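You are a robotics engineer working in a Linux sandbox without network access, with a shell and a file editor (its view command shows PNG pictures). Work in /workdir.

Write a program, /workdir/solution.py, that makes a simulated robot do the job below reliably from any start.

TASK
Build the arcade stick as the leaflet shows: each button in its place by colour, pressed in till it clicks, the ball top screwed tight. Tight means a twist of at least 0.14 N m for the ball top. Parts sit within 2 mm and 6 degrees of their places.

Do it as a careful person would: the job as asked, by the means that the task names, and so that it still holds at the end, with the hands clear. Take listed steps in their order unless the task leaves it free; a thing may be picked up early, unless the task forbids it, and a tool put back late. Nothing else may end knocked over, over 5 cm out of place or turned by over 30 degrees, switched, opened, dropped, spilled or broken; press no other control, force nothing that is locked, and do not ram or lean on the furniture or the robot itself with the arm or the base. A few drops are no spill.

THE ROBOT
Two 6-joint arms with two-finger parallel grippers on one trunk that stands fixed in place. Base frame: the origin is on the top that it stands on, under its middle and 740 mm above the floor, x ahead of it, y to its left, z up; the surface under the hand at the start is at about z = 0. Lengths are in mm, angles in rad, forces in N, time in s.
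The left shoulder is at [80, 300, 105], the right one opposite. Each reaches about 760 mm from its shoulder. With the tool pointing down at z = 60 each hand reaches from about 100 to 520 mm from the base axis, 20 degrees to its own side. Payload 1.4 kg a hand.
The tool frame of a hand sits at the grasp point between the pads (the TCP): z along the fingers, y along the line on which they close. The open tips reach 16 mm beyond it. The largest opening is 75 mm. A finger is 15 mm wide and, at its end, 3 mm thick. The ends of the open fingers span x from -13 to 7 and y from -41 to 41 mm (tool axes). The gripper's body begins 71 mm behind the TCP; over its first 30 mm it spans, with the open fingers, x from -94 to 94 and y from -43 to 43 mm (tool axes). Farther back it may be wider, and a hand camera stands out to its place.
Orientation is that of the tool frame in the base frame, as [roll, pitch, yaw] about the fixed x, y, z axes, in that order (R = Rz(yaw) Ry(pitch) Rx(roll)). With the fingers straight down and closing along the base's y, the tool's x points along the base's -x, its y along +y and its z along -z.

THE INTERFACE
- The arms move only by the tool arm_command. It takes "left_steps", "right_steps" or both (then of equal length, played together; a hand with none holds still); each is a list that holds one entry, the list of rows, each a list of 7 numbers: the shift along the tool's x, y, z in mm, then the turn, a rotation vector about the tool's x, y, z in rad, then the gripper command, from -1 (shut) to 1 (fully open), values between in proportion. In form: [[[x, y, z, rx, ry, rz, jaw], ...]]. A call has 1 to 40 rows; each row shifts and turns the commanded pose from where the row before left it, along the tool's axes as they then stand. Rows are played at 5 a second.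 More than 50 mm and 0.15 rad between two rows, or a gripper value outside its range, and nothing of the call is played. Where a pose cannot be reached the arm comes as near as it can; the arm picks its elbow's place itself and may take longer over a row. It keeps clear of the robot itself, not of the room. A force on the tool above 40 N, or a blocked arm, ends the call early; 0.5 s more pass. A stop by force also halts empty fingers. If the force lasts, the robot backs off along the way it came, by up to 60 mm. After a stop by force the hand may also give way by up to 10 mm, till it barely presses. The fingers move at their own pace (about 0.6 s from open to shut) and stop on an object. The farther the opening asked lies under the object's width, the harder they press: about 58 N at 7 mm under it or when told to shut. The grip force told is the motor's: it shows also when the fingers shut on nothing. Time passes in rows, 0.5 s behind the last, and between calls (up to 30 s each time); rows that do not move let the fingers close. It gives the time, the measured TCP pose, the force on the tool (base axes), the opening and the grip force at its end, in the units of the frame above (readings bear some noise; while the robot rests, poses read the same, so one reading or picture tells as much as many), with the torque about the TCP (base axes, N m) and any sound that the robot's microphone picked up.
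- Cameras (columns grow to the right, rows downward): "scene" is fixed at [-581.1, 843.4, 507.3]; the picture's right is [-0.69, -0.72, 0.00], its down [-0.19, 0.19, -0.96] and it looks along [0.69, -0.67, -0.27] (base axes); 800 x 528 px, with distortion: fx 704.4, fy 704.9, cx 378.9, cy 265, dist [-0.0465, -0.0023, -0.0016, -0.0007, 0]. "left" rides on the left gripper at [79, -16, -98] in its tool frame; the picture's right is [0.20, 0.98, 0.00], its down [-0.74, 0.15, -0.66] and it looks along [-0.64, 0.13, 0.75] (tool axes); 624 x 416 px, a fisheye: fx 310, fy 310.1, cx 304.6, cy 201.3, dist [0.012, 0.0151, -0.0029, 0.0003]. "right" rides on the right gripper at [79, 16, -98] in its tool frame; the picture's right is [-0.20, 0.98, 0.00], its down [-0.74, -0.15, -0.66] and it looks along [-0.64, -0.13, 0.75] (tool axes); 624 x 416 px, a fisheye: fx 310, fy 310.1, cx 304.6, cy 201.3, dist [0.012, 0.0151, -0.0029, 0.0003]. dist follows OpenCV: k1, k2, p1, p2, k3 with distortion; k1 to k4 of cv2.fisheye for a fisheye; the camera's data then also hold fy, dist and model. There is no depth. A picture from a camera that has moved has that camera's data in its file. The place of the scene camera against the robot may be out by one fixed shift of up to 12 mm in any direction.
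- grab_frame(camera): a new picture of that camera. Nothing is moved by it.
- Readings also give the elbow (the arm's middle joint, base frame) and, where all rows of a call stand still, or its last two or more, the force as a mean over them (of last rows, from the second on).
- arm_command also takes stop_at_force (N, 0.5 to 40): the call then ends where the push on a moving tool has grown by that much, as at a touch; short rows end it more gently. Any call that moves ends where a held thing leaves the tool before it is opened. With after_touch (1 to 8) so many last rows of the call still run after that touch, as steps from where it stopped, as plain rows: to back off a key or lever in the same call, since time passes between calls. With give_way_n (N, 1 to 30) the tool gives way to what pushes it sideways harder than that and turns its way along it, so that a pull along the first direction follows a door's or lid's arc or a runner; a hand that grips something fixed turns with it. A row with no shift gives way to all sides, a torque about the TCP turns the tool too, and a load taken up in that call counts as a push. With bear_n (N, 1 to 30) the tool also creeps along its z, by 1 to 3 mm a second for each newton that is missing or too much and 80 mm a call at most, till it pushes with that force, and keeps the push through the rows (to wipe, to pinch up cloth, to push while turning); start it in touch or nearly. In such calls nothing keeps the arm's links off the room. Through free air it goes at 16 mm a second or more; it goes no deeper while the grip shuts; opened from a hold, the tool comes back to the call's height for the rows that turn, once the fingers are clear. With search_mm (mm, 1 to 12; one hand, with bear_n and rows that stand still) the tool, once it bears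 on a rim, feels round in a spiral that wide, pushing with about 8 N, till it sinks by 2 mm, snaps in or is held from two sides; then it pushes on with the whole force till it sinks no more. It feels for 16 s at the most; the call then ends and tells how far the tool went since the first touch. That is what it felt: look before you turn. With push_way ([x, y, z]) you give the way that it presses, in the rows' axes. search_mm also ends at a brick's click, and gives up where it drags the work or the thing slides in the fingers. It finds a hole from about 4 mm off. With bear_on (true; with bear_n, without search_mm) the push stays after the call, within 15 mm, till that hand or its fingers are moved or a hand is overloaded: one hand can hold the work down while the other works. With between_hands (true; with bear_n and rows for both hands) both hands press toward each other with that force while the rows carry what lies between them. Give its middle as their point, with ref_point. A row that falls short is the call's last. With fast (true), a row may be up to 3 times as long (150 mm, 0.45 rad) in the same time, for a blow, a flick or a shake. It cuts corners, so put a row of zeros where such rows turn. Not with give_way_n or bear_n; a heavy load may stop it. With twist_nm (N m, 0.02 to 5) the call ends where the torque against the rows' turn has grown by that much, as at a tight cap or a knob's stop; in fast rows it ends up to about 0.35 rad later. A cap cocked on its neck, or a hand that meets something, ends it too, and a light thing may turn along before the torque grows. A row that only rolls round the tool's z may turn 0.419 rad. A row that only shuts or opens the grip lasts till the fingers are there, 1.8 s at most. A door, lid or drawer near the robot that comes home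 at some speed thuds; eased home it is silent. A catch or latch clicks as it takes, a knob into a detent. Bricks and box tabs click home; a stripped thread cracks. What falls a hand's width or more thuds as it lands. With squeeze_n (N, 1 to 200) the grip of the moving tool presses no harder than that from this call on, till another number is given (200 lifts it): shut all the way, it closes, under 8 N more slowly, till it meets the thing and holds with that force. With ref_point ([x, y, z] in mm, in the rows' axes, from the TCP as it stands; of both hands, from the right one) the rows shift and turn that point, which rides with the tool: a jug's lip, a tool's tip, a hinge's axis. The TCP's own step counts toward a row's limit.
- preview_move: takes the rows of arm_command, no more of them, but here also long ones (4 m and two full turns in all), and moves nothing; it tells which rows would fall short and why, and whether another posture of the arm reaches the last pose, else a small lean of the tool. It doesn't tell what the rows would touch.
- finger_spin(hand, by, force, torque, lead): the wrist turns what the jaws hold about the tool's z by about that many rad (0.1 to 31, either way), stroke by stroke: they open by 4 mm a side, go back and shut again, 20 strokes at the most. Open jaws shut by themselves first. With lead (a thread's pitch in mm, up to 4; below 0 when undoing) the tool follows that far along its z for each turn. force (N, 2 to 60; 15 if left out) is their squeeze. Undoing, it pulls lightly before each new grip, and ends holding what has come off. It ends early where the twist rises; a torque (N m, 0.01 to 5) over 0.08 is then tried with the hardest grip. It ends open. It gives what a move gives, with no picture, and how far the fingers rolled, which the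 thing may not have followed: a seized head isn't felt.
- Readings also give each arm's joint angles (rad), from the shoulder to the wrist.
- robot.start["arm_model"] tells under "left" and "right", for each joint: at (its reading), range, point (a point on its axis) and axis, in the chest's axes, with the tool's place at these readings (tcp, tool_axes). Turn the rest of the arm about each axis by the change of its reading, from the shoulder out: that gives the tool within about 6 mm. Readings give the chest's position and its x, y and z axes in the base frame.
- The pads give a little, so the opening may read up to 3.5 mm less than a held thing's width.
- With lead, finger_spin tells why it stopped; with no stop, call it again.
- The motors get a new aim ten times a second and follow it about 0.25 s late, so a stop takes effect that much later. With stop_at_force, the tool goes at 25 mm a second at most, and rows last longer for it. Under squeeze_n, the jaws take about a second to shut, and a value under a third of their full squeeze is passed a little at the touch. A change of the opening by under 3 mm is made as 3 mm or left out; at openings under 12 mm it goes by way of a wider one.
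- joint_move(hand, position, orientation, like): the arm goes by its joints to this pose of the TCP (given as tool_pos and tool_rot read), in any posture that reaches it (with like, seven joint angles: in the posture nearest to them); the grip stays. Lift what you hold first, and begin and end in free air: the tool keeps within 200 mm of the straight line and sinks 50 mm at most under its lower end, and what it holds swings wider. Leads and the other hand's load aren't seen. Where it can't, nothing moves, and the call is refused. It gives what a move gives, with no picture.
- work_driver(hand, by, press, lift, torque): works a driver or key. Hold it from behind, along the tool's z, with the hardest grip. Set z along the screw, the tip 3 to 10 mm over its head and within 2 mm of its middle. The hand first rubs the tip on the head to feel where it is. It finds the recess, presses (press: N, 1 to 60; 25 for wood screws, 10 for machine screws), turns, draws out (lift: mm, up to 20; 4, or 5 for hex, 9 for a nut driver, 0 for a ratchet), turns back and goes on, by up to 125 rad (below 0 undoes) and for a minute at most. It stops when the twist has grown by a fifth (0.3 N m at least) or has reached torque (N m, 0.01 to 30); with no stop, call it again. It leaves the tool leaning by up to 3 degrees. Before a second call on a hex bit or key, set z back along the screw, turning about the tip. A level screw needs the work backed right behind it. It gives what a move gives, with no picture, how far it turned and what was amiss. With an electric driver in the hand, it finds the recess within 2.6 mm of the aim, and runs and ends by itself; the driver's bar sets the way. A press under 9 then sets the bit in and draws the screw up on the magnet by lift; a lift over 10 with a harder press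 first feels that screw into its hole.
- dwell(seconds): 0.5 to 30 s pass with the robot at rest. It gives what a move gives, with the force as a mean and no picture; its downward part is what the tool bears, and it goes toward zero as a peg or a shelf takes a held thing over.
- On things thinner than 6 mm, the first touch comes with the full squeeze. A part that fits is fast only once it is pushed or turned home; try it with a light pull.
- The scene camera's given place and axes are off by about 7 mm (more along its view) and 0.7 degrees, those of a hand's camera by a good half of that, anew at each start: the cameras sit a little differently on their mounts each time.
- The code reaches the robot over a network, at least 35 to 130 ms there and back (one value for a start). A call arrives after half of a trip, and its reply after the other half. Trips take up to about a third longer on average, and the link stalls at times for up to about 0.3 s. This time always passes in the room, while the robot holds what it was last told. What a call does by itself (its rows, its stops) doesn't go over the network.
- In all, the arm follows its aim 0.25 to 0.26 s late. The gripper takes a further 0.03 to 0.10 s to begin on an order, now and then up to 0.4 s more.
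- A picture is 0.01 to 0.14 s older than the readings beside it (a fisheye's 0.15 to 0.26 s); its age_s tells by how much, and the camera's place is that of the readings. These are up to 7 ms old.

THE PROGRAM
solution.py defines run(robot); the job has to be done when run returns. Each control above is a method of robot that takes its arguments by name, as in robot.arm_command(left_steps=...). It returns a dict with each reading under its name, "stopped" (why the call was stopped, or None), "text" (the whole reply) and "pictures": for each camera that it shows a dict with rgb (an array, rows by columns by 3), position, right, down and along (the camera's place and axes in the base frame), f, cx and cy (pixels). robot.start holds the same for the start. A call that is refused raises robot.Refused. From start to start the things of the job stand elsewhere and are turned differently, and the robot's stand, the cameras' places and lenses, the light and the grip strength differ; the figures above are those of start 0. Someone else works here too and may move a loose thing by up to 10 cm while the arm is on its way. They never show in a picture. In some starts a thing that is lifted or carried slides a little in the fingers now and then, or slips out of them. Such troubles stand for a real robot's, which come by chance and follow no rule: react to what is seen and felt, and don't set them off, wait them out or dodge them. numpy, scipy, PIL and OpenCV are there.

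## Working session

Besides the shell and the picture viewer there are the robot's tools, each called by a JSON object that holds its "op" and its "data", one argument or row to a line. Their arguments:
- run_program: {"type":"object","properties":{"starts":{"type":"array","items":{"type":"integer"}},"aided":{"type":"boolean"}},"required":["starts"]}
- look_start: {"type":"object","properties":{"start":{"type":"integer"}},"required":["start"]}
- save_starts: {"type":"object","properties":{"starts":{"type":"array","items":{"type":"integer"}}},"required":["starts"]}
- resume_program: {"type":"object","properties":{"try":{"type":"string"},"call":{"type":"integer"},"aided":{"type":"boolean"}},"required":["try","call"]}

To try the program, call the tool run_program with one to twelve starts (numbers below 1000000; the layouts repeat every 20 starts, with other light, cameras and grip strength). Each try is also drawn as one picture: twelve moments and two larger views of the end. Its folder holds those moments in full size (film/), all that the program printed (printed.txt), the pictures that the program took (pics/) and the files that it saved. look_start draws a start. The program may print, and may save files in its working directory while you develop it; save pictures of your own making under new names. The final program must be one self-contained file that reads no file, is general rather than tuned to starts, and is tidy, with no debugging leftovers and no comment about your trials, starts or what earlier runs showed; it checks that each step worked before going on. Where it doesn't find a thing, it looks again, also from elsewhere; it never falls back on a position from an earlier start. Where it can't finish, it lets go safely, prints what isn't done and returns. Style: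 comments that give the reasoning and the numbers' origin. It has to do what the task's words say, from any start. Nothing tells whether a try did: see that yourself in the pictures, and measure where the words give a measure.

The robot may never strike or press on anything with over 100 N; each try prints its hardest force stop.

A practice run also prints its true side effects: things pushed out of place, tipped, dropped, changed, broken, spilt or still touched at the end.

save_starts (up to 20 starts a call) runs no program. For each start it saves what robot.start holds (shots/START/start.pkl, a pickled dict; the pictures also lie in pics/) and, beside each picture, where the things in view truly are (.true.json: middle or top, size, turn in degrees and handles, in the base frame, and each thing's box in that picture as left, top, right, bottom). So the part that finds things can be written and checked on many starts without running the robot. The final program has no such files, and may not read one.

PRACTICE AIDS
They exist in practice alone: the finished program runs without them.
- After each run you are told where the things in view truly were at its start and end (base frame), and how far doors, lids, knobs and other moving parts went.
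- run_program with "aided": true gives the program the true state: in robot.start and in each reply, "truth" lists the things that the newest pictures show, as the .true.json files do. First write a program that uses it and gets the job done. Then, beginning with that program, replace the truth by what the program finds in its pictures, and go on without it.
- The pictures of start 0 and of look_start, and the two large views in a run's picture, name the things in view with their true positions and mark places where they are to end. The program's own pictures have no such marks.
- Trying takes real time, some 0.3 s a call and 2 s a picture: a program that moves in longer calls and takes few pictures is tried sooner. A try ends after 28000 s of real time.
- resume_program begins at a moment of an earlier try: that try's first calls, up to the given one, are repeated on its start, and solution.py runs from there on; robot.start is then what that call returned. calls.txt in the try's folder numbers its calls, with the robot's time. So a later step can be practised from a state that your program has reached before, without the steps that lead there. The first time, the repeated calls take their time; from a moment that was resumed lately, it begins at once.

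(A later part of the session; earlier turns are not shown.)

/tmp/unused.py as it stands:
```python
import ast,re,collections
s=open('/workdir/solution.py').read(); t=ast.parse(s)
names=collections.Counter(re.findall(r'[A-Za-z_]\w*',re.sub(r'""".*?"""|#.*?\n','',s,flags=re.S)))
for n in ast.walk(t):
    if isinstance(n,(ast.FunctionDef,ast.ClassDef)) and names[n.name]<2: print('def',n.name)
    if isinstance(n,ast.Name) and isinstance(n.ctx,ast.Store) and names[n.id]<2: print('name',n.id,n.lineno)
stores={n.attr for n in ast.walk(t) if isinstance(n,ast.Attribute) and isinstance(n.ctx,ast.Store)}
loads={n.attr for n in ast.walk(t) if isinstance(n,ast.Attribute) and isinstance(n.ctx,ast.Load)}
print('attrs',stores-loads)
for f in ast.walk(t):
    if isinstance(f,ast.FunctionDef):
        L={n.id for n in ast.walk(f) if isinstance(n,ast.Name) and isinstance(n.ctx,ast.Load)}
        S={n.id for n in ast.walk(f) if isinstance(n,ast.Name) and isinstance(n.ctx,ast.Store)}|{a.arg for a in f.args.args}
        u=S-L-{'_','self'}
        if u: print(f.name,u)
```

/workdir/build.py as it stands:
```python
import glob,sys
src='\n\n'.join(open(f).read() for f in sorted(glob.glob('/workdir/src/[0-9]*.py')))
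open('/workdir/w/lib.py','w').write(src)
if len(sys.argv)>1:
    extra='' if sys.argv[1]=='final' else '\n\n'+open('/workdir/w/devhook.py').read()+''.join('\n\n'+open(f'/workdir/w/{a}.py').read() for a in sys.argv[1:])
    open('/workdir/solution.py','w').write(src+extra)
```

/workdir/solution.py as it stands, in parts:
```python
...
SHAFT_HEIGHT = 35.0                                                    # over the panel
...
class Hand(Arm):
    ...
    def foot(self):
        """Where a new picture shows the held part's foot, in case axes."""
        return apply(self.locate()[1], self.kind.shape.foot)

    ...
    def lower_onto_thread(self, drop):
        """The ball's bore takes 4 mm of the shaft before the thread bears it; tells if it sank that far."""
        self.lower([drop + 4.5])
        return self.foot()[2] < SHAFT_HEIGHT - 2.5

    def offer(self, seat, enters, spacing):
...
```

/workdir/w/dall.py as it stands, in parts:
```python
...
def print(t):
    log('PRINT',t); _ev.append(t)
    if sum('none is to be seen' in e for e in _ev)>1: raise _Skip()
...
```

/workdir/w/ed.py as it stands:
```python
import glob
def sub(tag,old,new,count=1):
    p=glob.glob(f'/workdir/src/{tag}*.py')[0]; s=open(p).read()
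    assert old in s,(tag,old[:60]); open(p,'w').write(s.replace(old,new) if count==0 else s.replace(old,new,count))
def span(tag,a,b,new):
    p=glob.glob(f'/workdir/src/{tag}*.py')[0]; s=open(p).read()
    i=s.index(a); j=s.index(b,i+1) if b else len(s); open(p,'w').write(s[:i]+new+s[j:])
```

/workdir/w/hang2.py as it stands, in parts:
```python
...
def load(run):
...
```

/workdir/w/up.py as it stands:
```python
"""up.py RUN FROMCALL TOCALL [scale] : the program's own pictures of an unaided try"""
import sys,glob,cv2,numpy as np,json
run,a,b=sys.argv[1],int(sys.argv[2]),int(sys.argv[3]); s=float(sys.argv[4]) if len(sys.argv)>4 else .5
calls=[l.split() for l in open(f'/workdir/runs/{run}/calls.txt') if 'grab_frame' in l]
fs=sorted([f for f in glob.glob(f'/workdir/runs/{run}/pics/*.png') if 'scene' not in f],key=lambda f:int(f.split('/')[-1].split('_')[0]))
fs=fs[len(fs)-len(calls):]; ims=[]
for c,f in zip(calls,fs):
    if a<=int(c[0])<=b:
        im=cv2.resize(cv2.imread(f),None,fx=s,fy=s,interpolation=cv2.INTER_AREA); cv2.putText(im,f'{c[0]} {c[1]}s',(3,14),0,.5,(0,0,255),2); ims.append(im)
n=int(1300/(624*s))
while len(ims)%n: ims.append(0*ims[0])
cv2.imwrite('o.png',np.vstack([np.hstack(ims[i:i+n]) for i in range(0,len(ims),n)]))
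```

```bash
cd /workdir; cp /tmp/solution_049.py solution.py; for r in runs/050_*; do echo $r; grep BX $r/dev.txt | cut -d' ' -f2-; done
```

```text
runs/050_start297123
212s] BX r 0 0 abs 48.3 cross 48.0 slope 0.71 true [0.0, 0.0, 49.0] 0 F 3.1
229s] BX r 1.5 0 abs 48.3 cross 48.1 slope 0.71 true [0.0, 0.0, 49.0] 0 F 3.5
258s] BX r 2.5 0 abs 50.6 cross 49.5 slope 0.71 true [0.0, -1.0, 51.0] 1 F 0.7
277s] BX r 3.5 0 abs 51.1 cross 48.6 slope 0.71 true [-1.0, -3.0, 52.0] 1 F 8.5
304s] BX r -1.5 0 abs 48.4 cross 48.1 slope 0.73 true [0.0, 0.0, 49.0] 0 F 1.1
328s] BX r -2.5 0 abs 51.3 cross 53.2 slope 0.71 true [2.0, 2.0, 52.0] 2 F 7.5
343s] BX r 0 2 abs 51.1 cross 51.7 slope 0.71 true [3.0, -1.0, 52.0] 2 F 7.1
364s] BX r 0 0 abs 48.4 cross 48.1 slope 0.71 true [0.0, 0.0, 49.0] 0 F 3.3
runs/050_start356077
195s] BX r 0 0 abs 48.5 cross 48.1 slope 0.45 true [0.0, 0.0, 49.0] 0 F 2.3
217s] BX r 1.5 0 abs 48.5 cross 48.1 slope 0.45 true [0.0, 0.0, 49.0] 0 F 3.3
231s] BX r 2.5 0 abs 50.7 cross 50.0 slope 0.44 true [0.0, -1.0, 51.0] 1 F 1.2
263s] BX r 3.5 0 abs 51.3 cross 50.1 slope 0.44 true [-1.0, -2.0, 52.0] 1 F 5.0
302s] BX r -1.5 0 abs 48.4 cross 48.1 slope 0.47 true [0.0, 0.0, 49.0] 0 F 4.1
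324s] BX r -2.5 0 abs 51.3 cross 52.1 slope 0.45 true [1.0, 2.0, 52.0] 1 F 7.6
335s] BX r 0 2 abs 51.3 cross 51.7 slope 0.45 true [3.0, 0.0, 52.0] 1 F 1.7
348s] BX r 0 0 abs 48.4 cross 48.1 slope 0.46 true [0.0, 0.0, 49.0] 0 F 1.9
runs/050_start391108
200s] BX l 0 0 abs 47.5 cross 48.1 slope 0.75 true [0.0, 0.0, 49.0] 0 F 3.7
224s] BX l 1.5 0 abs 50.2 cross 49.3 slope 0.74 true [-2.0, 0.0, 52.0] 1 F 7.6
242s] BX l 2.5 0 abs 50.5 cross 48.8 slope 0.75 true [-3.0, 1.0, 52.0] 0 F 9.2
262s] BX l 3.5 0 abs 50.7 cross 47.4 slope 0.75 true [-5.0, 2.0, 52.0] 0 F 10.7
275s] BX l -1.5 0 abs 50.2 cross 51.8 slope 0.75 true [1.0, -1.0, 52.0] 0 F 9.0
290s] BX l -2.5 0 abs 50.2 cross 51.9 slope 0.75 true [1.0, -1.0, 52.0] 0 F 10.9
308s] BX l 0 2 abs 50.4 cross 50.0 slope 0.76 true [-2.0, -1.0, 52.0] 0 F 9.1
327s] BX l 0 0 abs 48.5 cross 48.9 slope 0.75 true [0.0, 0.0, 50.0] 0 F 1.0
runs/050_start400
196s] BX r 0 0 abs 48.4 cross 48.0 slope 0.66 true [0.0, 0.0, 49.0] 0 F 2.3
223s] BX r 1.5 0 abs 48.4 cross 48.0 slope 0.65 true [0.0, 0.0, 49.0] 0 F 1.7
249s] BX r 2.5 0 abs 51.2 cross 49.2 slope 0.65 true [-2.0, -2.0, 52.0] 1 F 4.4
277s] BX r 3.5 0 abs 51.2 cross 48.4 slope 0.65 true [-3.0, -3.0, 52.0] 1 F 5.6
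298s] BX r -1.5 0 abs 51.3 cross 52.3 slope 0.65 true [1.0, 2.0, 52.0] 1 F 5.8
314s] BX r -2.5 0 abs 51.3 cross 53.1 slope 0.65 true [3.0, 2.0, 52.0] 1 F 4.4
326s] BX r 0 2 abs 51.3 cross 51.4 slope 0.64 true [2.0, -2.0, 52.0] 1 F 8.2
344s] BX r 0 0 abs 48.3 cross 47.9 slope 0.66 true [0.0, 0.0, 49.0] 0 F 2.6
runs/050_start406
209s] BX l 0 0 abs 48.0 cross 48.2 slope 0.77 true [0.0, 0.0, 49.0] 0 F 8.4
230s] BX l 1.5 0 abs 48.0 cross 48.2 slope 0.76 true [0.0, 0.0, 49.0] 0 F 0.5
261s] BX l 2.5 0 abs 50.9 cross 49.4 slope 0.77 true [-3.0, 0.0, 52.0] 0 F 10.5
278s] BX l 3.5 0 abs 50.9 cross 48.6 slope 0.76 true [-3.0, 2.0, 52.0] 0 F 11.9
294s] BX l -1.5 0 abs 48.1 cross 48.2 slope 0.77 true [0.0, 0.0, 49.0] 0 F 6.1
310s] BX l -2.5 0 abs 50.9 cross 53.1 slope 0.77 true [2.0, -1.0, 52.0] 1 F 11.3
338s] BX l 0 2 abs 50.9 cross 50.7 slope 0.77 true [-2.0, -2.0, 52.0] 0 F 8.5
350s] BX l 0 0 abs 48.0 cross 48.2 slope 0.78 true [0.0, 0.0, 49.0] 0 F 2.3
runs/050_start419673
203s] BX r 0 0 abs 48.5 cross 48.1 slope 0.44 true [0.0, 0.0, 49.0] 0 F 2.3
221s] BX r 1.5 0 abs 48.5 cross 48.1 slope 0.44 true [0.0, 0.0, 49.0] 0 F 1.6
235s] BX r 2.5 0 abs 48.6 cross 48.1 slope 0.42 true [0.0, 0.0, 49.0] 0 F 2.6
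258s] BX r 3.5 0 abs 51.4 cross 49.9 slope 0.43 true [-2.0, -2.0, 52.0] 1 F 1.5
272s] BX r -1.5 0 abs 51.5 cross 51.9 slope 0.43 true [1.0, 2.0, 52.0] 0 F 1.6
293s] BX r -2.5 0 abs 51.4 cross 52.7 slope 0.43 true [2.0, 3.0, 52.0] 0 F 2.2
307s] BX r 0 2 abs 51.4 cross 51.6 slope 0.43 true [2.0, 0.0, 52.0] 0 F 6.4
321s] BX r 0 0 abs 48.5 cross 48.1 slope 0.44 true [0.0, 0.0, 49.0] 0 F 0.2
runs/050_start52012
208s] BX l 0 0 abs 47.5 cross 47.8 slope 0.71 true [0.0, 0.0, 49.0] 0 F 4.7
223s] BX l 1.5 0 abs 47.5 cross 47.8 slope 0.70 true [0.0, 0.0, 49.0] 0 F 5.3
238s] BX l 2.5 0 abs 50.5 cross 49.1 slope 0.70 true [-3.0, 1.0, 52.0] 0 F 9.2
253s] BX l 3.5 0 abs 50.4 cross 48.3 slope 0.70 true [-3.0, 2.0, 52.0] 0 F 10.3
266s] BX l -1.5 0 abs 47.6 cross 47.9 slope 0.71 true [0.0, 0.0, 49.0] 0 F 2.8
288s] BX l -2.5 0 abs 50.5 cross 52.6 slope 0.71 true [2.0, -1.0, 52.0] 0 F 10.9
306s] BX l 0 2 abs 50.4 cross 50.7 slope 0.70 true [-1.0, -1.0, 52.0] 1 F 10.5
321s] BX l 0 0 abs 47.7 cross 47.9 slope 0.70 true [0.0, 0.0, 49.0] 0 F 7.0
runs/050_start662388
205s] BX l 0 0 abs 48.5 cross 48.6 slope 0.50 true [0.0, 0.0, 49.0] 0 F 2.8
226s] BX l 1.5 0 abs 48.7 cross 48.6 slope 0.50 true [-1.0, 0.0, 49.0] 0 F 2.6
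258s] BX l 2.5 0 abs 51.2 cross 49.7 slope 0.49 true [-3.5, 0.1, 51.0] 3 F 13.4
294s] BX l 3.5 0 abs 51.2 cross 50.0 slope 0.49 true [-2.4, 1.1, 51.0] 3 F 9.2
395s] BX l 0 0 abs 48.4 cross 48.1 slope 0.78 true [-0.9, 0.2, 49.0] 0 F 4.8
412s] BX l 1.5 0 abs 48.5 cross 48.1 slope 0.78 true [0.2, 0.5, 49.0] 0 F 2.9
431s] BX l 2.5 0 abs 51.3 cross 49.0 slope 0.77 true [-1.0, -1.4, 52.0] 1 F 13.2
454s] BX l 3.5 0 abs 51.2 cross 48.4 slope 0.77 true [-2.0, -1.4, 52.0] 1 F 12.6
483s] BX l -1.5 0 abs 51.1 cross 52.0 slope 0.78 true [1.2, 1.4, 52.0] 1 F 14.3
523s] BX l -2.5 0 abs 51.3 cross 53.1 slope 0.78 true [2.4, 3.3, 52.0] 1 F 9.3
544s] BX l 0 2 abs 48.4 cross 48.0 slope 0.78 true [1.2, 0.4, 49.0] 0 F 6.0
566s] BX l 0 0 abs 48.4 cross 48.1 slope 0.79 true [1.2, 0.4, 49.0] 0 F 7.9
```

```bash
cd /workdir; sed -n '/=====/,$p' runs/050_start662388/dev.txt | cut -c1-190 | head -60; cat w/devhook.py | head -60
```

```text
[61 148s] ===== ball top None t 106.8
[61 148s]  meas ball  v37 d348 True 1.85 [342.0, -115.0, 20.0] tilt 0/0 err [0.2, -0.4, -0.6]
[62 155s]  travel L [338.0, -115.0, 55.0] pitch 0.40 roll 0.00 j6 0.9 slack 0.26
[64 162s]  meas ball  v64 d146 True 1.74 [342.0, -116.0, 21.0] tilt 0/0 err [0.2, -0.2, -0.2]
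[68 166s]  meas ball  v68 d131 True 1.66 [341.0, -115.0, 21.0] tilt 0/0 err [-0.2, -0.0, -0.5]
[71 172s]  grip 32.4 moved [1.4, 0.1, -0.8] 0.85 [-4.8, 0.1, 6.2] [-0.39, -0.0, -0.92] F [0.5, 0.0, -2.2]
[71 172s]  travel L [352.0, 172.0, 123.0] pitch 0.41 roll -0.00 j6 -0.2 slack 0.58
[73 181s]   loc 0.87 foot [-2.6, -1.6, 9.7] slid [-0.1, 0.0, 0.4] tilt 0/1 err [0.1, -0.2, 0.1] Fz 1.2
[75 185s]   loc 0.83 foot [-0.5, 0.2, 5.4] slid [-0.1, 0.0, 0.3] tilt 0/1 err [-0.5, 0.2, -0.1] Fz 0.5
[77 190s]   loc 0.78 foot [0.5, -0.6, 4.4] slid [-0.2, 0.0, 0.4] tilt 0/1 err [-0.1, 0.3, -0.2] Fz -0.3
[79 195s]   loc 0.78 foot [-0.8, 0.6, 4.1] slid [-0.1, 0.1, 0.3] tilt 0/1 err [-0.2, -0.3, -0.4] Fz 1.2
[81 200s]   loc 0.71 foot [0.6, -0.0, 3.3] slid [-0.2, 0.1, 0.3] tilt 0/1 err [-0.2, -0.5, -0.3] Fz -0.7
[83 205s]   loc 0.74 foot [0.0, 0.2, -3.9] slid [-0.0, 0.1, 0.3] tilt 0/0 err [0.1, 0.1, -0.5] Fz 2.8
[83 205s] BX l 0 0 abs 48.5 cross 48.6 slope 0.50 true [0.0, 0.0, 49.0] 0 F 2.8
[86 212s]   loc 0.82 foot [3.2, 0.2, 3.5] slid [-0.2, 0.0, 0.4] tilt 0/1 err [0.9, 0.1, -0.1] Fz 0.6
[88 216s]   loc 0.76 foot [-1.7, -0.8, 4.9] slid [-0.2, 0.1, 0.2] tilt 0/1 err [0.0, 0.2, -0.7] Fz 0.7
[90 221s]   loc 0.74 foot [-1.4, 0.5, 4.1] slid [-0.1, 0.1, 0.1] tilt 0/1 err [0.0, 0.2, -0.4] Fz 0.6
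[92 226s]   loc 0.75 foot [-0.2, 0.0, -3.8] slid [-0.1, 0.1, 0.3] tilt 0/0 err [0.8, 0.5, -0.3] Fz 2.6
[92 226s] BX l 1.5 0 abs 48.7 cross 48.6 slope 0.50 true [-1.0, 0.0, 49.0] 0 F 2.6
[95 234s]   loc 0.79 foot [10.3, -2.3, 3.9] slid [-0.1, 0.0, 0.1] tilt 1/2 err [-0.1, 0.5, -0.7] Fz 0.1
[97 238s]   loc 0.80 foot [-1.7, -4.2, 4.5] slid [-0.1, -0.0, 0.2] tilt 1/3 err [-0.2, 0.3, -0.1] Fz 0.9
[99 244s]   loc 0.81 foot [-1.9, 0.5, 5.2] slid [-0.1, 0.0, 0.1] tilt 0/2 err [-0.1, 0.3, -0.4] Fz 0.8
[101 249s]   loc 0.83 foot [-3.0, 0.5, 3.1] slid [-0.1, -0.0, 0.1] tilt 0/2 err [0.5, 1.2, -0.4] Fz 0.6
[103 253s]   loc 0.84 foot [-2.6, -0.8, 4.8] slid [-0.1, -0.0, 0.0] tilt 0/2 err [0.5, 0.8, -0.7] Fz 0.3
[105 258s]   loc 0.80 foot [-2.8, -1.1, -1.3] slid [-0.1, -0.0, 0.1] tilt 1/3 err [0.1, 0.5, 0.2] Fz 13.4
[105 258s] BX l 2.5 0 abs 51.2 cross 49.7 slope 0.49 true [-3.5, 0.1, 51.0] 3 F 13.4
[108 265s]   loc 0.82 foot [-2.8, 0.4, 4.9] slid [-0.1, 0.0, 0.1] tilt 0/2 err [-0.1, 0.7, -0.7] Fz 0.7
[110 269s]   loc 0.82 foot [-3.2, -0.8, 3.3] slid [-0.1, 0.0, 0.1] tilt 0/2 err [-0.1, 0.8, -0.2] Fz 0.3
[112 272s]   loc 0.83 foot [-4.1, 0.2, 4.1] slid [-0.1, 0.0, 0.1] tilt 0/2 err [0.8, 0.5, -0.5] Fz 0.4
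[114 277s]   loc 0.78 foot [-2.4, 0.2, 5.5] slid [-0.1, 0.0, 0.1] tilt 0/3 err [0.3, 0.4, -0.0] Fz 0.0
[116 281s]   loc 0.83 foot [-3.2, -1.0, 2.9] slid [-0.0, -0.0, 0.1] tilt 0/2 err [-0.2, 0.6, -0.7] Fz -0.2
[118 286s]   loc 0.80 foot [-4.3, 0.2, 3.6] slid [-0.1, -0.0, 0.1] tilt 0/2 err [0.7, 0.6, 0.1] Fz 0.9
[120 290s]   loc 0.78 foot [-3.4, 0.0, 4.6] slid [-0.1, 0.0, 0.1] tilt 0/2 err [0.1, 0.8, 1.1] Fz 1.0
[122 294s]   loc 0.78 foot [-2.3, 0.3, -1.3] slid [-0.1, 0.0, 0.1] tilt 1/3 err [0.2, 0.5, 0.2] Fz 9.2
[122 294s] BX l 3.5 0 abs 51.2 cross 50.0 slope 0.49 true [-2.4, 1.1, 51.0] 3 F 9.2
[125 303s] TROUBLE in locate the case has been moved
[125 303s]   recover
[125 303s]   set_down
[125 329s]  travel L [178.0, 17.0, 53.0] pitch 0.41 roll 0.00 j6 -0.2 slack 0.86
[130 365s]  travel L [324.0, 204.0, 129.0] pitch 0.30 roll 0.00 j6 0.0 slack 0.43
[132 369s]   ball None 0.2 [-167.25  -90.22  -39.  ] Mz 
[132 369s]  travel L [334.0, 198.0, 130.0] pitch 0.30 roll 0.00 j6 -0.5 slack 0.40
[134 372s]   ball None 0.12 [-167.25  -90.22  -39.  ] Mz 
[134 372s]  in_place False [-167.25  -90.22  -39.  ]
[134 372s]  meas ball  v130 d148 True 1.85 [180.0, 11.0, 18.0] tilt 0/0 err [-4.3, -2.0, 0.6]
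[134 373s]  travel L [179.0, 13.0, 52.0] pitch 0.20 roll 0.00 j6 0.1 slack 0.62
[136 376s]  meas ball  v136 d149 True 1.87 [180.0, 10.0, 17.0] tilt 0/0 err [-4.4, -1.3, 0.2]
[140 380s]  meas ball  v140 d129 True 1.87 [180.0, 10.0, 17.0] tilt 0/0 err [-4.6, -1.3, 0.0]
[143 384s]  grip 32.9 moved [1.1, -0.0, -0.5] 0.95 [-3.4, -0.0, 4.0] [-0.2, -0.0, -0.98] F [-0.1, 0.2, -1.1]
[143 384s]  travel L [336.0, 190.0, 123.0] pitch 0.20 roll -0.00 j6 1.1 slack 0.23
[145 390s]   loc 0.94 foot [-2.9, -2.0, 13.2] slid [0.1, 0.1, -0.1] tilt 0/1 err [1.2, -0.6, -0.4] Fz -0.4
[147 393s]   loc 0.95 foot [0.2, 0.2, 4.5] slid [0.1, 0.1, -0.0] tilt 0/0 err [0.7, -0.6, -1.0] Fz 1.3
[149 395s]   loc 0.96 foot [-0.4, -0.1, -4.0] slid [-0.0, 0.1, 0.2] tilt 0/0 err [0.1, -0.9, -0.6] Fz 4.8
[149 395s] BX l 0 0 abs 48.4 cross 48.1 slope 0.78 true [-0.9, 0.2, 49.0] 0 F 4.8
[152 401s]   loc 0.96 foot [1.2, -5.7, 4.0] slid [0.1, 0.0, -0.2] tilt 0/3 err [-0.5, -0.3, -0.6] Fz 0.2
[154 405s]   loc 0.95 foot [-1.4, 1.6, 3.8] slid [0.0, 0.0, -0.2] tilt 0/3 err [-0.5, -0.1, -0.8] Fz -0.2
[156 409s]   loc 0.96 foot [-1.3, 0.4, 4.2] slid [-0.0, 0.0, -0.1] tilt 0/3 err [-0.4, 0.1, -0.3] Fz -1.6
[158 412s]   loc 0.94 foot [-0.4, -0.1, -4.0] slid [-0.0, 0.1, 0.1] tilt 0/0 err [-0.9, -0.4, -0.5] Fz 2.9
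[158 412s] BX l 1.5 0 abs 48.5 cross 48.1 slope 0.78 true [0.2, 0.5, 49.0] 0 F 2.9
[161 416s]   loc 0.91 foot [-1.9, -1.1, 3.9] slid [0.0, 0.1, -0.0] tilt 0/0 err [-1.5, 0.7, -0.7] Fz -0.6
# ---- development only
import pickle as _pk, time as _tm, builtins as _bi, traceback as _tb
np.set_printoptions(precision=2,suppress=True,linewidth=200)
_LOGF=open('dev.txt','w'); _T0=_tm.time(); _N=[0]; _VIEWS=[]
def log(*a):
    _bi.print(f'[{_N[0]} {_tm.time()-_T0:.0f}s]',*a,file=_LOGF,flush=True)
class Spy:
    def __init__(s,r): s.r=r; s.start=r.start; s.Refused=r.Refused; s.truth=r.start.get('truth'); s.pic=None; s.calls=[]; s.loud=False; s.tag='prep'
    def __getattr__(s,n):
        def f(**k):
            r=getattr(s.r,n)(**k); _N[0]+=1
            if r.get('truth'): s.truth=r['truth']
            if n=='grab_frame': s.pic=r['pictures'][k['camera']]
            else:
                s.calls.append((_N[0],n,k,{a:b for a,b in r.items() if a not in('pictures','truth')}))
                extra=[l for l in r['text'].split('\n') if not l.startswith(('left_','right_','time','chest','head','left joints','right joints','stops so far'))]
                h='left' if 'left_steps' in k or k.get('hand')=='left' else 'right'
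                if extra or r.get('stopped') or s.loud: log('   >',n,{a:b for a,b in k.items() if 'steps' not in a},r.get(h+'_tool_pos'),'F',r.get(h+'_wrist_force'),'M',r.get(h+'_moment'),'w',r.get(h+'_gripper_width'),r.get(h+'_grasp_force'),extra,r.get('stopped') or '')
            return r
        return f
_look=Arm.look
def _look2(self,*a,**k):
    v=_look(self,*a,**k); v.n=_N[0]
    _VIEWS.append(dict(n=_N[0],h=self.name,pic={a:b for a,b in self.robot.pic.items() if a!='rgb'},tool=v.tool,mount=self.mount,opening=v.opening,truth=self.robot.truth,motors=self.aim.copy(),errors=self.errors.copy(),where=[f.name for f in _tb.extract_stack()[-5:-1]],tag=getattr(self.robot,'tag',None)))
    return v
Arm.look=_look2
def dev_save(robot,**k): _pk.dump(dict(views=_VIEWS,calls=robot.calls,start={a:b for a,b in robot.start.items() if a!='pictures'},**k),open('dev.pkl','wb'))
```

```bash
cd /workdir/w; cat > t_.py <<'E'
import pickle,numpy as np
np.set_printoptions(precision=2,suppress=True,linewidth=200)
D=pickle.load(open('../runs/050_start662388/dev.pkl','rb'))
for n,name,k,r in D['calls']:
    if 82<=n<=96 or 104<=n<=107 or 119<=n<=127:
        rows=np.array(k['left_steps'][0]); print(n,r['time'],len(rows),'sum',rows[:,:3].sum(0),'max',np.abs(np.cumsum(rows[:,:3],0)).max(0),r['left_tool_pos'],r['left_wrist_force'],r['left_moment'],r['stopped'])
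for v in D['views']:
    if 80<=v['n']<=130:
        print(v['n'],[(t['name'][:6],t['centre'],t.get('yaw')) for t in v['truth'] if 'case' in t['name'] or 'ball' in t['name']])
E
python3 t_.py; python3 up.py 050_start662388 116 125 0.5
```

```text
82 143.5 5 sum [ 2.92 -0.13  8.05] max [2.92 0.13 8.05] [345.2, 182.4, 103.5] [0.4, -1.3, 2.8] [0.26, -0.18, 0.05] None
84 144.7 2 sum [-2.92  0.13 -8.05] max [2.92 0.13 8.05] [345.2, 183.3, 111.5] [0.0, -0.7, -0.4] [0.0, -0.02, -0.01] None
85 146.7 7 sum [ 0.11  0.19 -0.03] max [ 3.28  0.72 10.33] [345.0, 181.5, 110.9] [1.7, -0.6, 0.6] [0.01, -0.02, -0.05] None
87 149.0 7 sum [ 4.08 -0.28 -2.34] max [ 4.08  1.25 12.65] [340.5, 183.3, 112.5] [-0.3, 0.3, 0.7] [-0.03, 0.04, 0.03] None
89 151.2 7 sum [0.12 0.94 0.62] max [3.21 0.94 9.69] [341.5, 184.3, 111.8] [0.3, 0.1, 0.6] [-0.04, 0.04, 0.02] None
91 153.2 5 sum [ 3.17 -0.15  8.89] max [3.17 0.15 8.89] [341.9, 183.5, 103.8] [-0.7, 1.1, 2.6] [0.06, 0.02, 0.01] None
93 154.5 2 sum [-3.17  0.15 -8.89] max [3.17 0.15 8.89] [340.0, 185.9, 107.6] [-2.0, -2.1, -17.2] [0.34, -0.2, 0.0] None
94 156.5 7 sum [ 0.1   0.19 -0.03] max [ 3.23  0.78 10.35] [342.4, 186.0, 111.9] [0.5, -0.8, 0.1] [0.0, 0.0, 0.02] None
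96 158.8 7 sum [12.33  1.91 -4.56] max [12.33  1.91 14.8 ] [331.1, 190.9, 112.0] [0.5, -0.4, 0.9] [0.0, 0.04, 0.0] None
104 167.7 6 sum [ 3.47 -0.15  9.51] max [3.47 0.15 9.51] [331.8, 194.5, 105.5] [-3.1, 0.8, 13.4] [-0.06, -0.08, 0.02] None
106 169.1 3 sum [-3.48  0.15 -9.51] max [3.48 0.15 9.51] [332.1, 194.8, 112.7] [-1.5, 0.1, -0.5] [0.0, -0.01, 0.0] None
107 171.1 7 sum [ 0.1   0.18 -0.04] max [ 3.31  0.97 10.24] [332.1, 194.9, 112.5] [-0.5, -0.4, 0.7] [-0.03, 0.0, 0.01] None
119 184.5 7 sum [-0.77 -0.02 -0.28] max [ 4.16  1.21 10.47] [331.7, 195.6, 111.7] [1.3, -0.7, 1.0] [0.0, 0.02, 0.06] None
121 186.4 5 sum [ 3.38 -0.13  9.36] max [3.38 0.13 9.36] [332.6, 195.3, 105.7] [-0.1, 0.1, 9.2] [-0.04, -0.01, 0.03] None
123 187.6 2 sum [-3.38  0.13 -9.36] max [3.38 0.13 9.36] [329.9, 196.6, 107.3] [-0.8, -1.8, -16.7] [0.37, -0.19, -0.02] None
124 189.6 7 sum [ 0.1   0.18 -0.04] max [ 3.28  1.01 10.22] [329.2, 199.1, 111.5] [0.6, -0.1, -1.1] [0.05, 0.01, 0.02] None
126 219.0 18 sum [ -18.39 -227.23   71.42] max [ 51.48 228.58  71.42] [180.6, 26.9, 52.1] [0.3, 1.5, -1.6] [-0.02, 0.03, 0.02] None
127 221.0 7 sum [14.56  0.01 29.14] max [14.56  0.06 29.14] [179.6, 29.9, 20.7] [-0.4, -0.4, 0.1] [0.02, 0.06, 0.03] None
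81 [('ball t', [347.0, 174.0, 112.0], 120.0), ('arcade', [350.0, 86.0, 48.0], -90.0)]
83 [('ball t', [346.0, 174.0, 105.0], 119.0), ('arcade', [350.0, 86.0, 48.0], -90.0)]
86 [('ball t', [346.0, 175.0, 112.0], 120.0), ('arcade', [348.0, 88.0, 48.0], -90.0)]
88 [('ball t', [342.0, 176.0, 114.0], 120.0), ('arcade', [348.0, 88.0, 48.0], -90.0)]
90 [('ball t', [343.0, 177.0, 113.0], 120.0), ('arcade', [348.0, 88.0, 48.0], -90.0)]
92 [('ball t', [343.0, 176.0, 105.0], 119.0), ('arcade', [348.0, 88.0, 48.0], -90.0)]
95 [('ball t', [344.0, 179.0, 113.0], 120.0), ('arcade', [342.0, 99.0, 48.0], -89.0)]
97 [('ball t', [333.0, 184.0, 113.0], 120.0), ('arcade', [342.0, 99.0, 48.0], -89.0)]
99 [('ball t', [335.0, 188.0, 114.0], 120.0), ('arcade', [342.0, 99.0, 48.0], -89.0)]
101 [('ball t', [333.0, 188.0, 112.0], 120.0), ('arcade', [342.0, 99.0, 48.0], -89.0)]
103 [('ball t', [333.0, 187.0, 114.0], 120.0), ('arcade', [342.0, 99.0, 48.0], -89.0)]
105 [('ball t', [333.0, 187.0, 107.0], 120.0), ('arcade', [342.0, 99.0, 47.0], -89.0)]
108 [('ball t', [334.0, 188.0, 114.0], 120.0), ('arcade', [342.0, 99.0, 48.0], -89.0)]
110 [('ball t', [333.0, 187.0, 112.0], 120.0), ('arcade', [342.0, 99.0, 48.0], -89.0)]
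112 [('ball t', [332.0, 189.0, 113.0], 120.0), ('arcade', [342.0, 99.0, 48.0], -89.0)]
114 [('ball t', [334.0, 188.0, 114.0], 120.0), ('arcade', [342.0, 99.0, 48.0], -89.0)]
116 [('ball t', [333.0, 187.0, 112.0], 120.0), ('arcade', [342.0, 99.0, 48.0], -89.0)]
118 [('ball t', [332.0, 189.0, 112.0], 120.0), ('arcade', [342.0, 99.0, 48.0], -89.0)]
120 [('ball t', [333.0, 188.0, 112.0], 120.0), ('arcade', [342.0, 99.0, 48.0], -89.0)]
122 [('ball t', [334.0, 188.0, 107.0], 120.0), ('arcade', [342.0, 99.0, 47.0], -89.0)]
125 [('ball t', [332.0, 192.0, 112.0], 120.0), ('arcade', [334.0, 111.0, 48.0], -88.0)]
130 [('ball t', [170.0, 15.0, 17.0], 75.0), ('arcade', [334.0, 111.0, 48.0], -88.0)]
```

```bash
cd /workdir/w; cat > e_.py <<'E'
from ed import *
sub('70','''        return self.foot()[2] < SHAFT_HEIGHT - 2.5
''','''        # The foot of its round outline shows 1.5 mm under the shaft's end on the rim, and 4.5 mm on the thread.
        return self.foot()[2] < SHAFT_HEIGHT - 3
''')
E
python3 e_.py; cd ..; python3 build.py final; python3 /tmp/unused.py; diff /tmp/solution_049.py solution.py; cp solution.py /tmp/solution_051.py; cp -r src /tmp/src_051; awk 'length>120' solution.py | wc -l; grep -nE "open\(|pickle|truth|import" solution.py
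```

```text
def run
attrs set()
1652c1652,1653
<         return self.foot()[2] < SHAFT_HEIGHT - 2.5
---
>         # The foot of its round outline shows 1.5 mm under the shaft's end on the rim, and 4.5 mm on the thread.
>         return self.foot()[2] < SHAFT_HEIGHT - 3
0
17:from collections import namedtuple
18:from contextlib import suppress
20:import cv2
21:import numpy as np
22:from scipy.spatial.transform import Rotation
```

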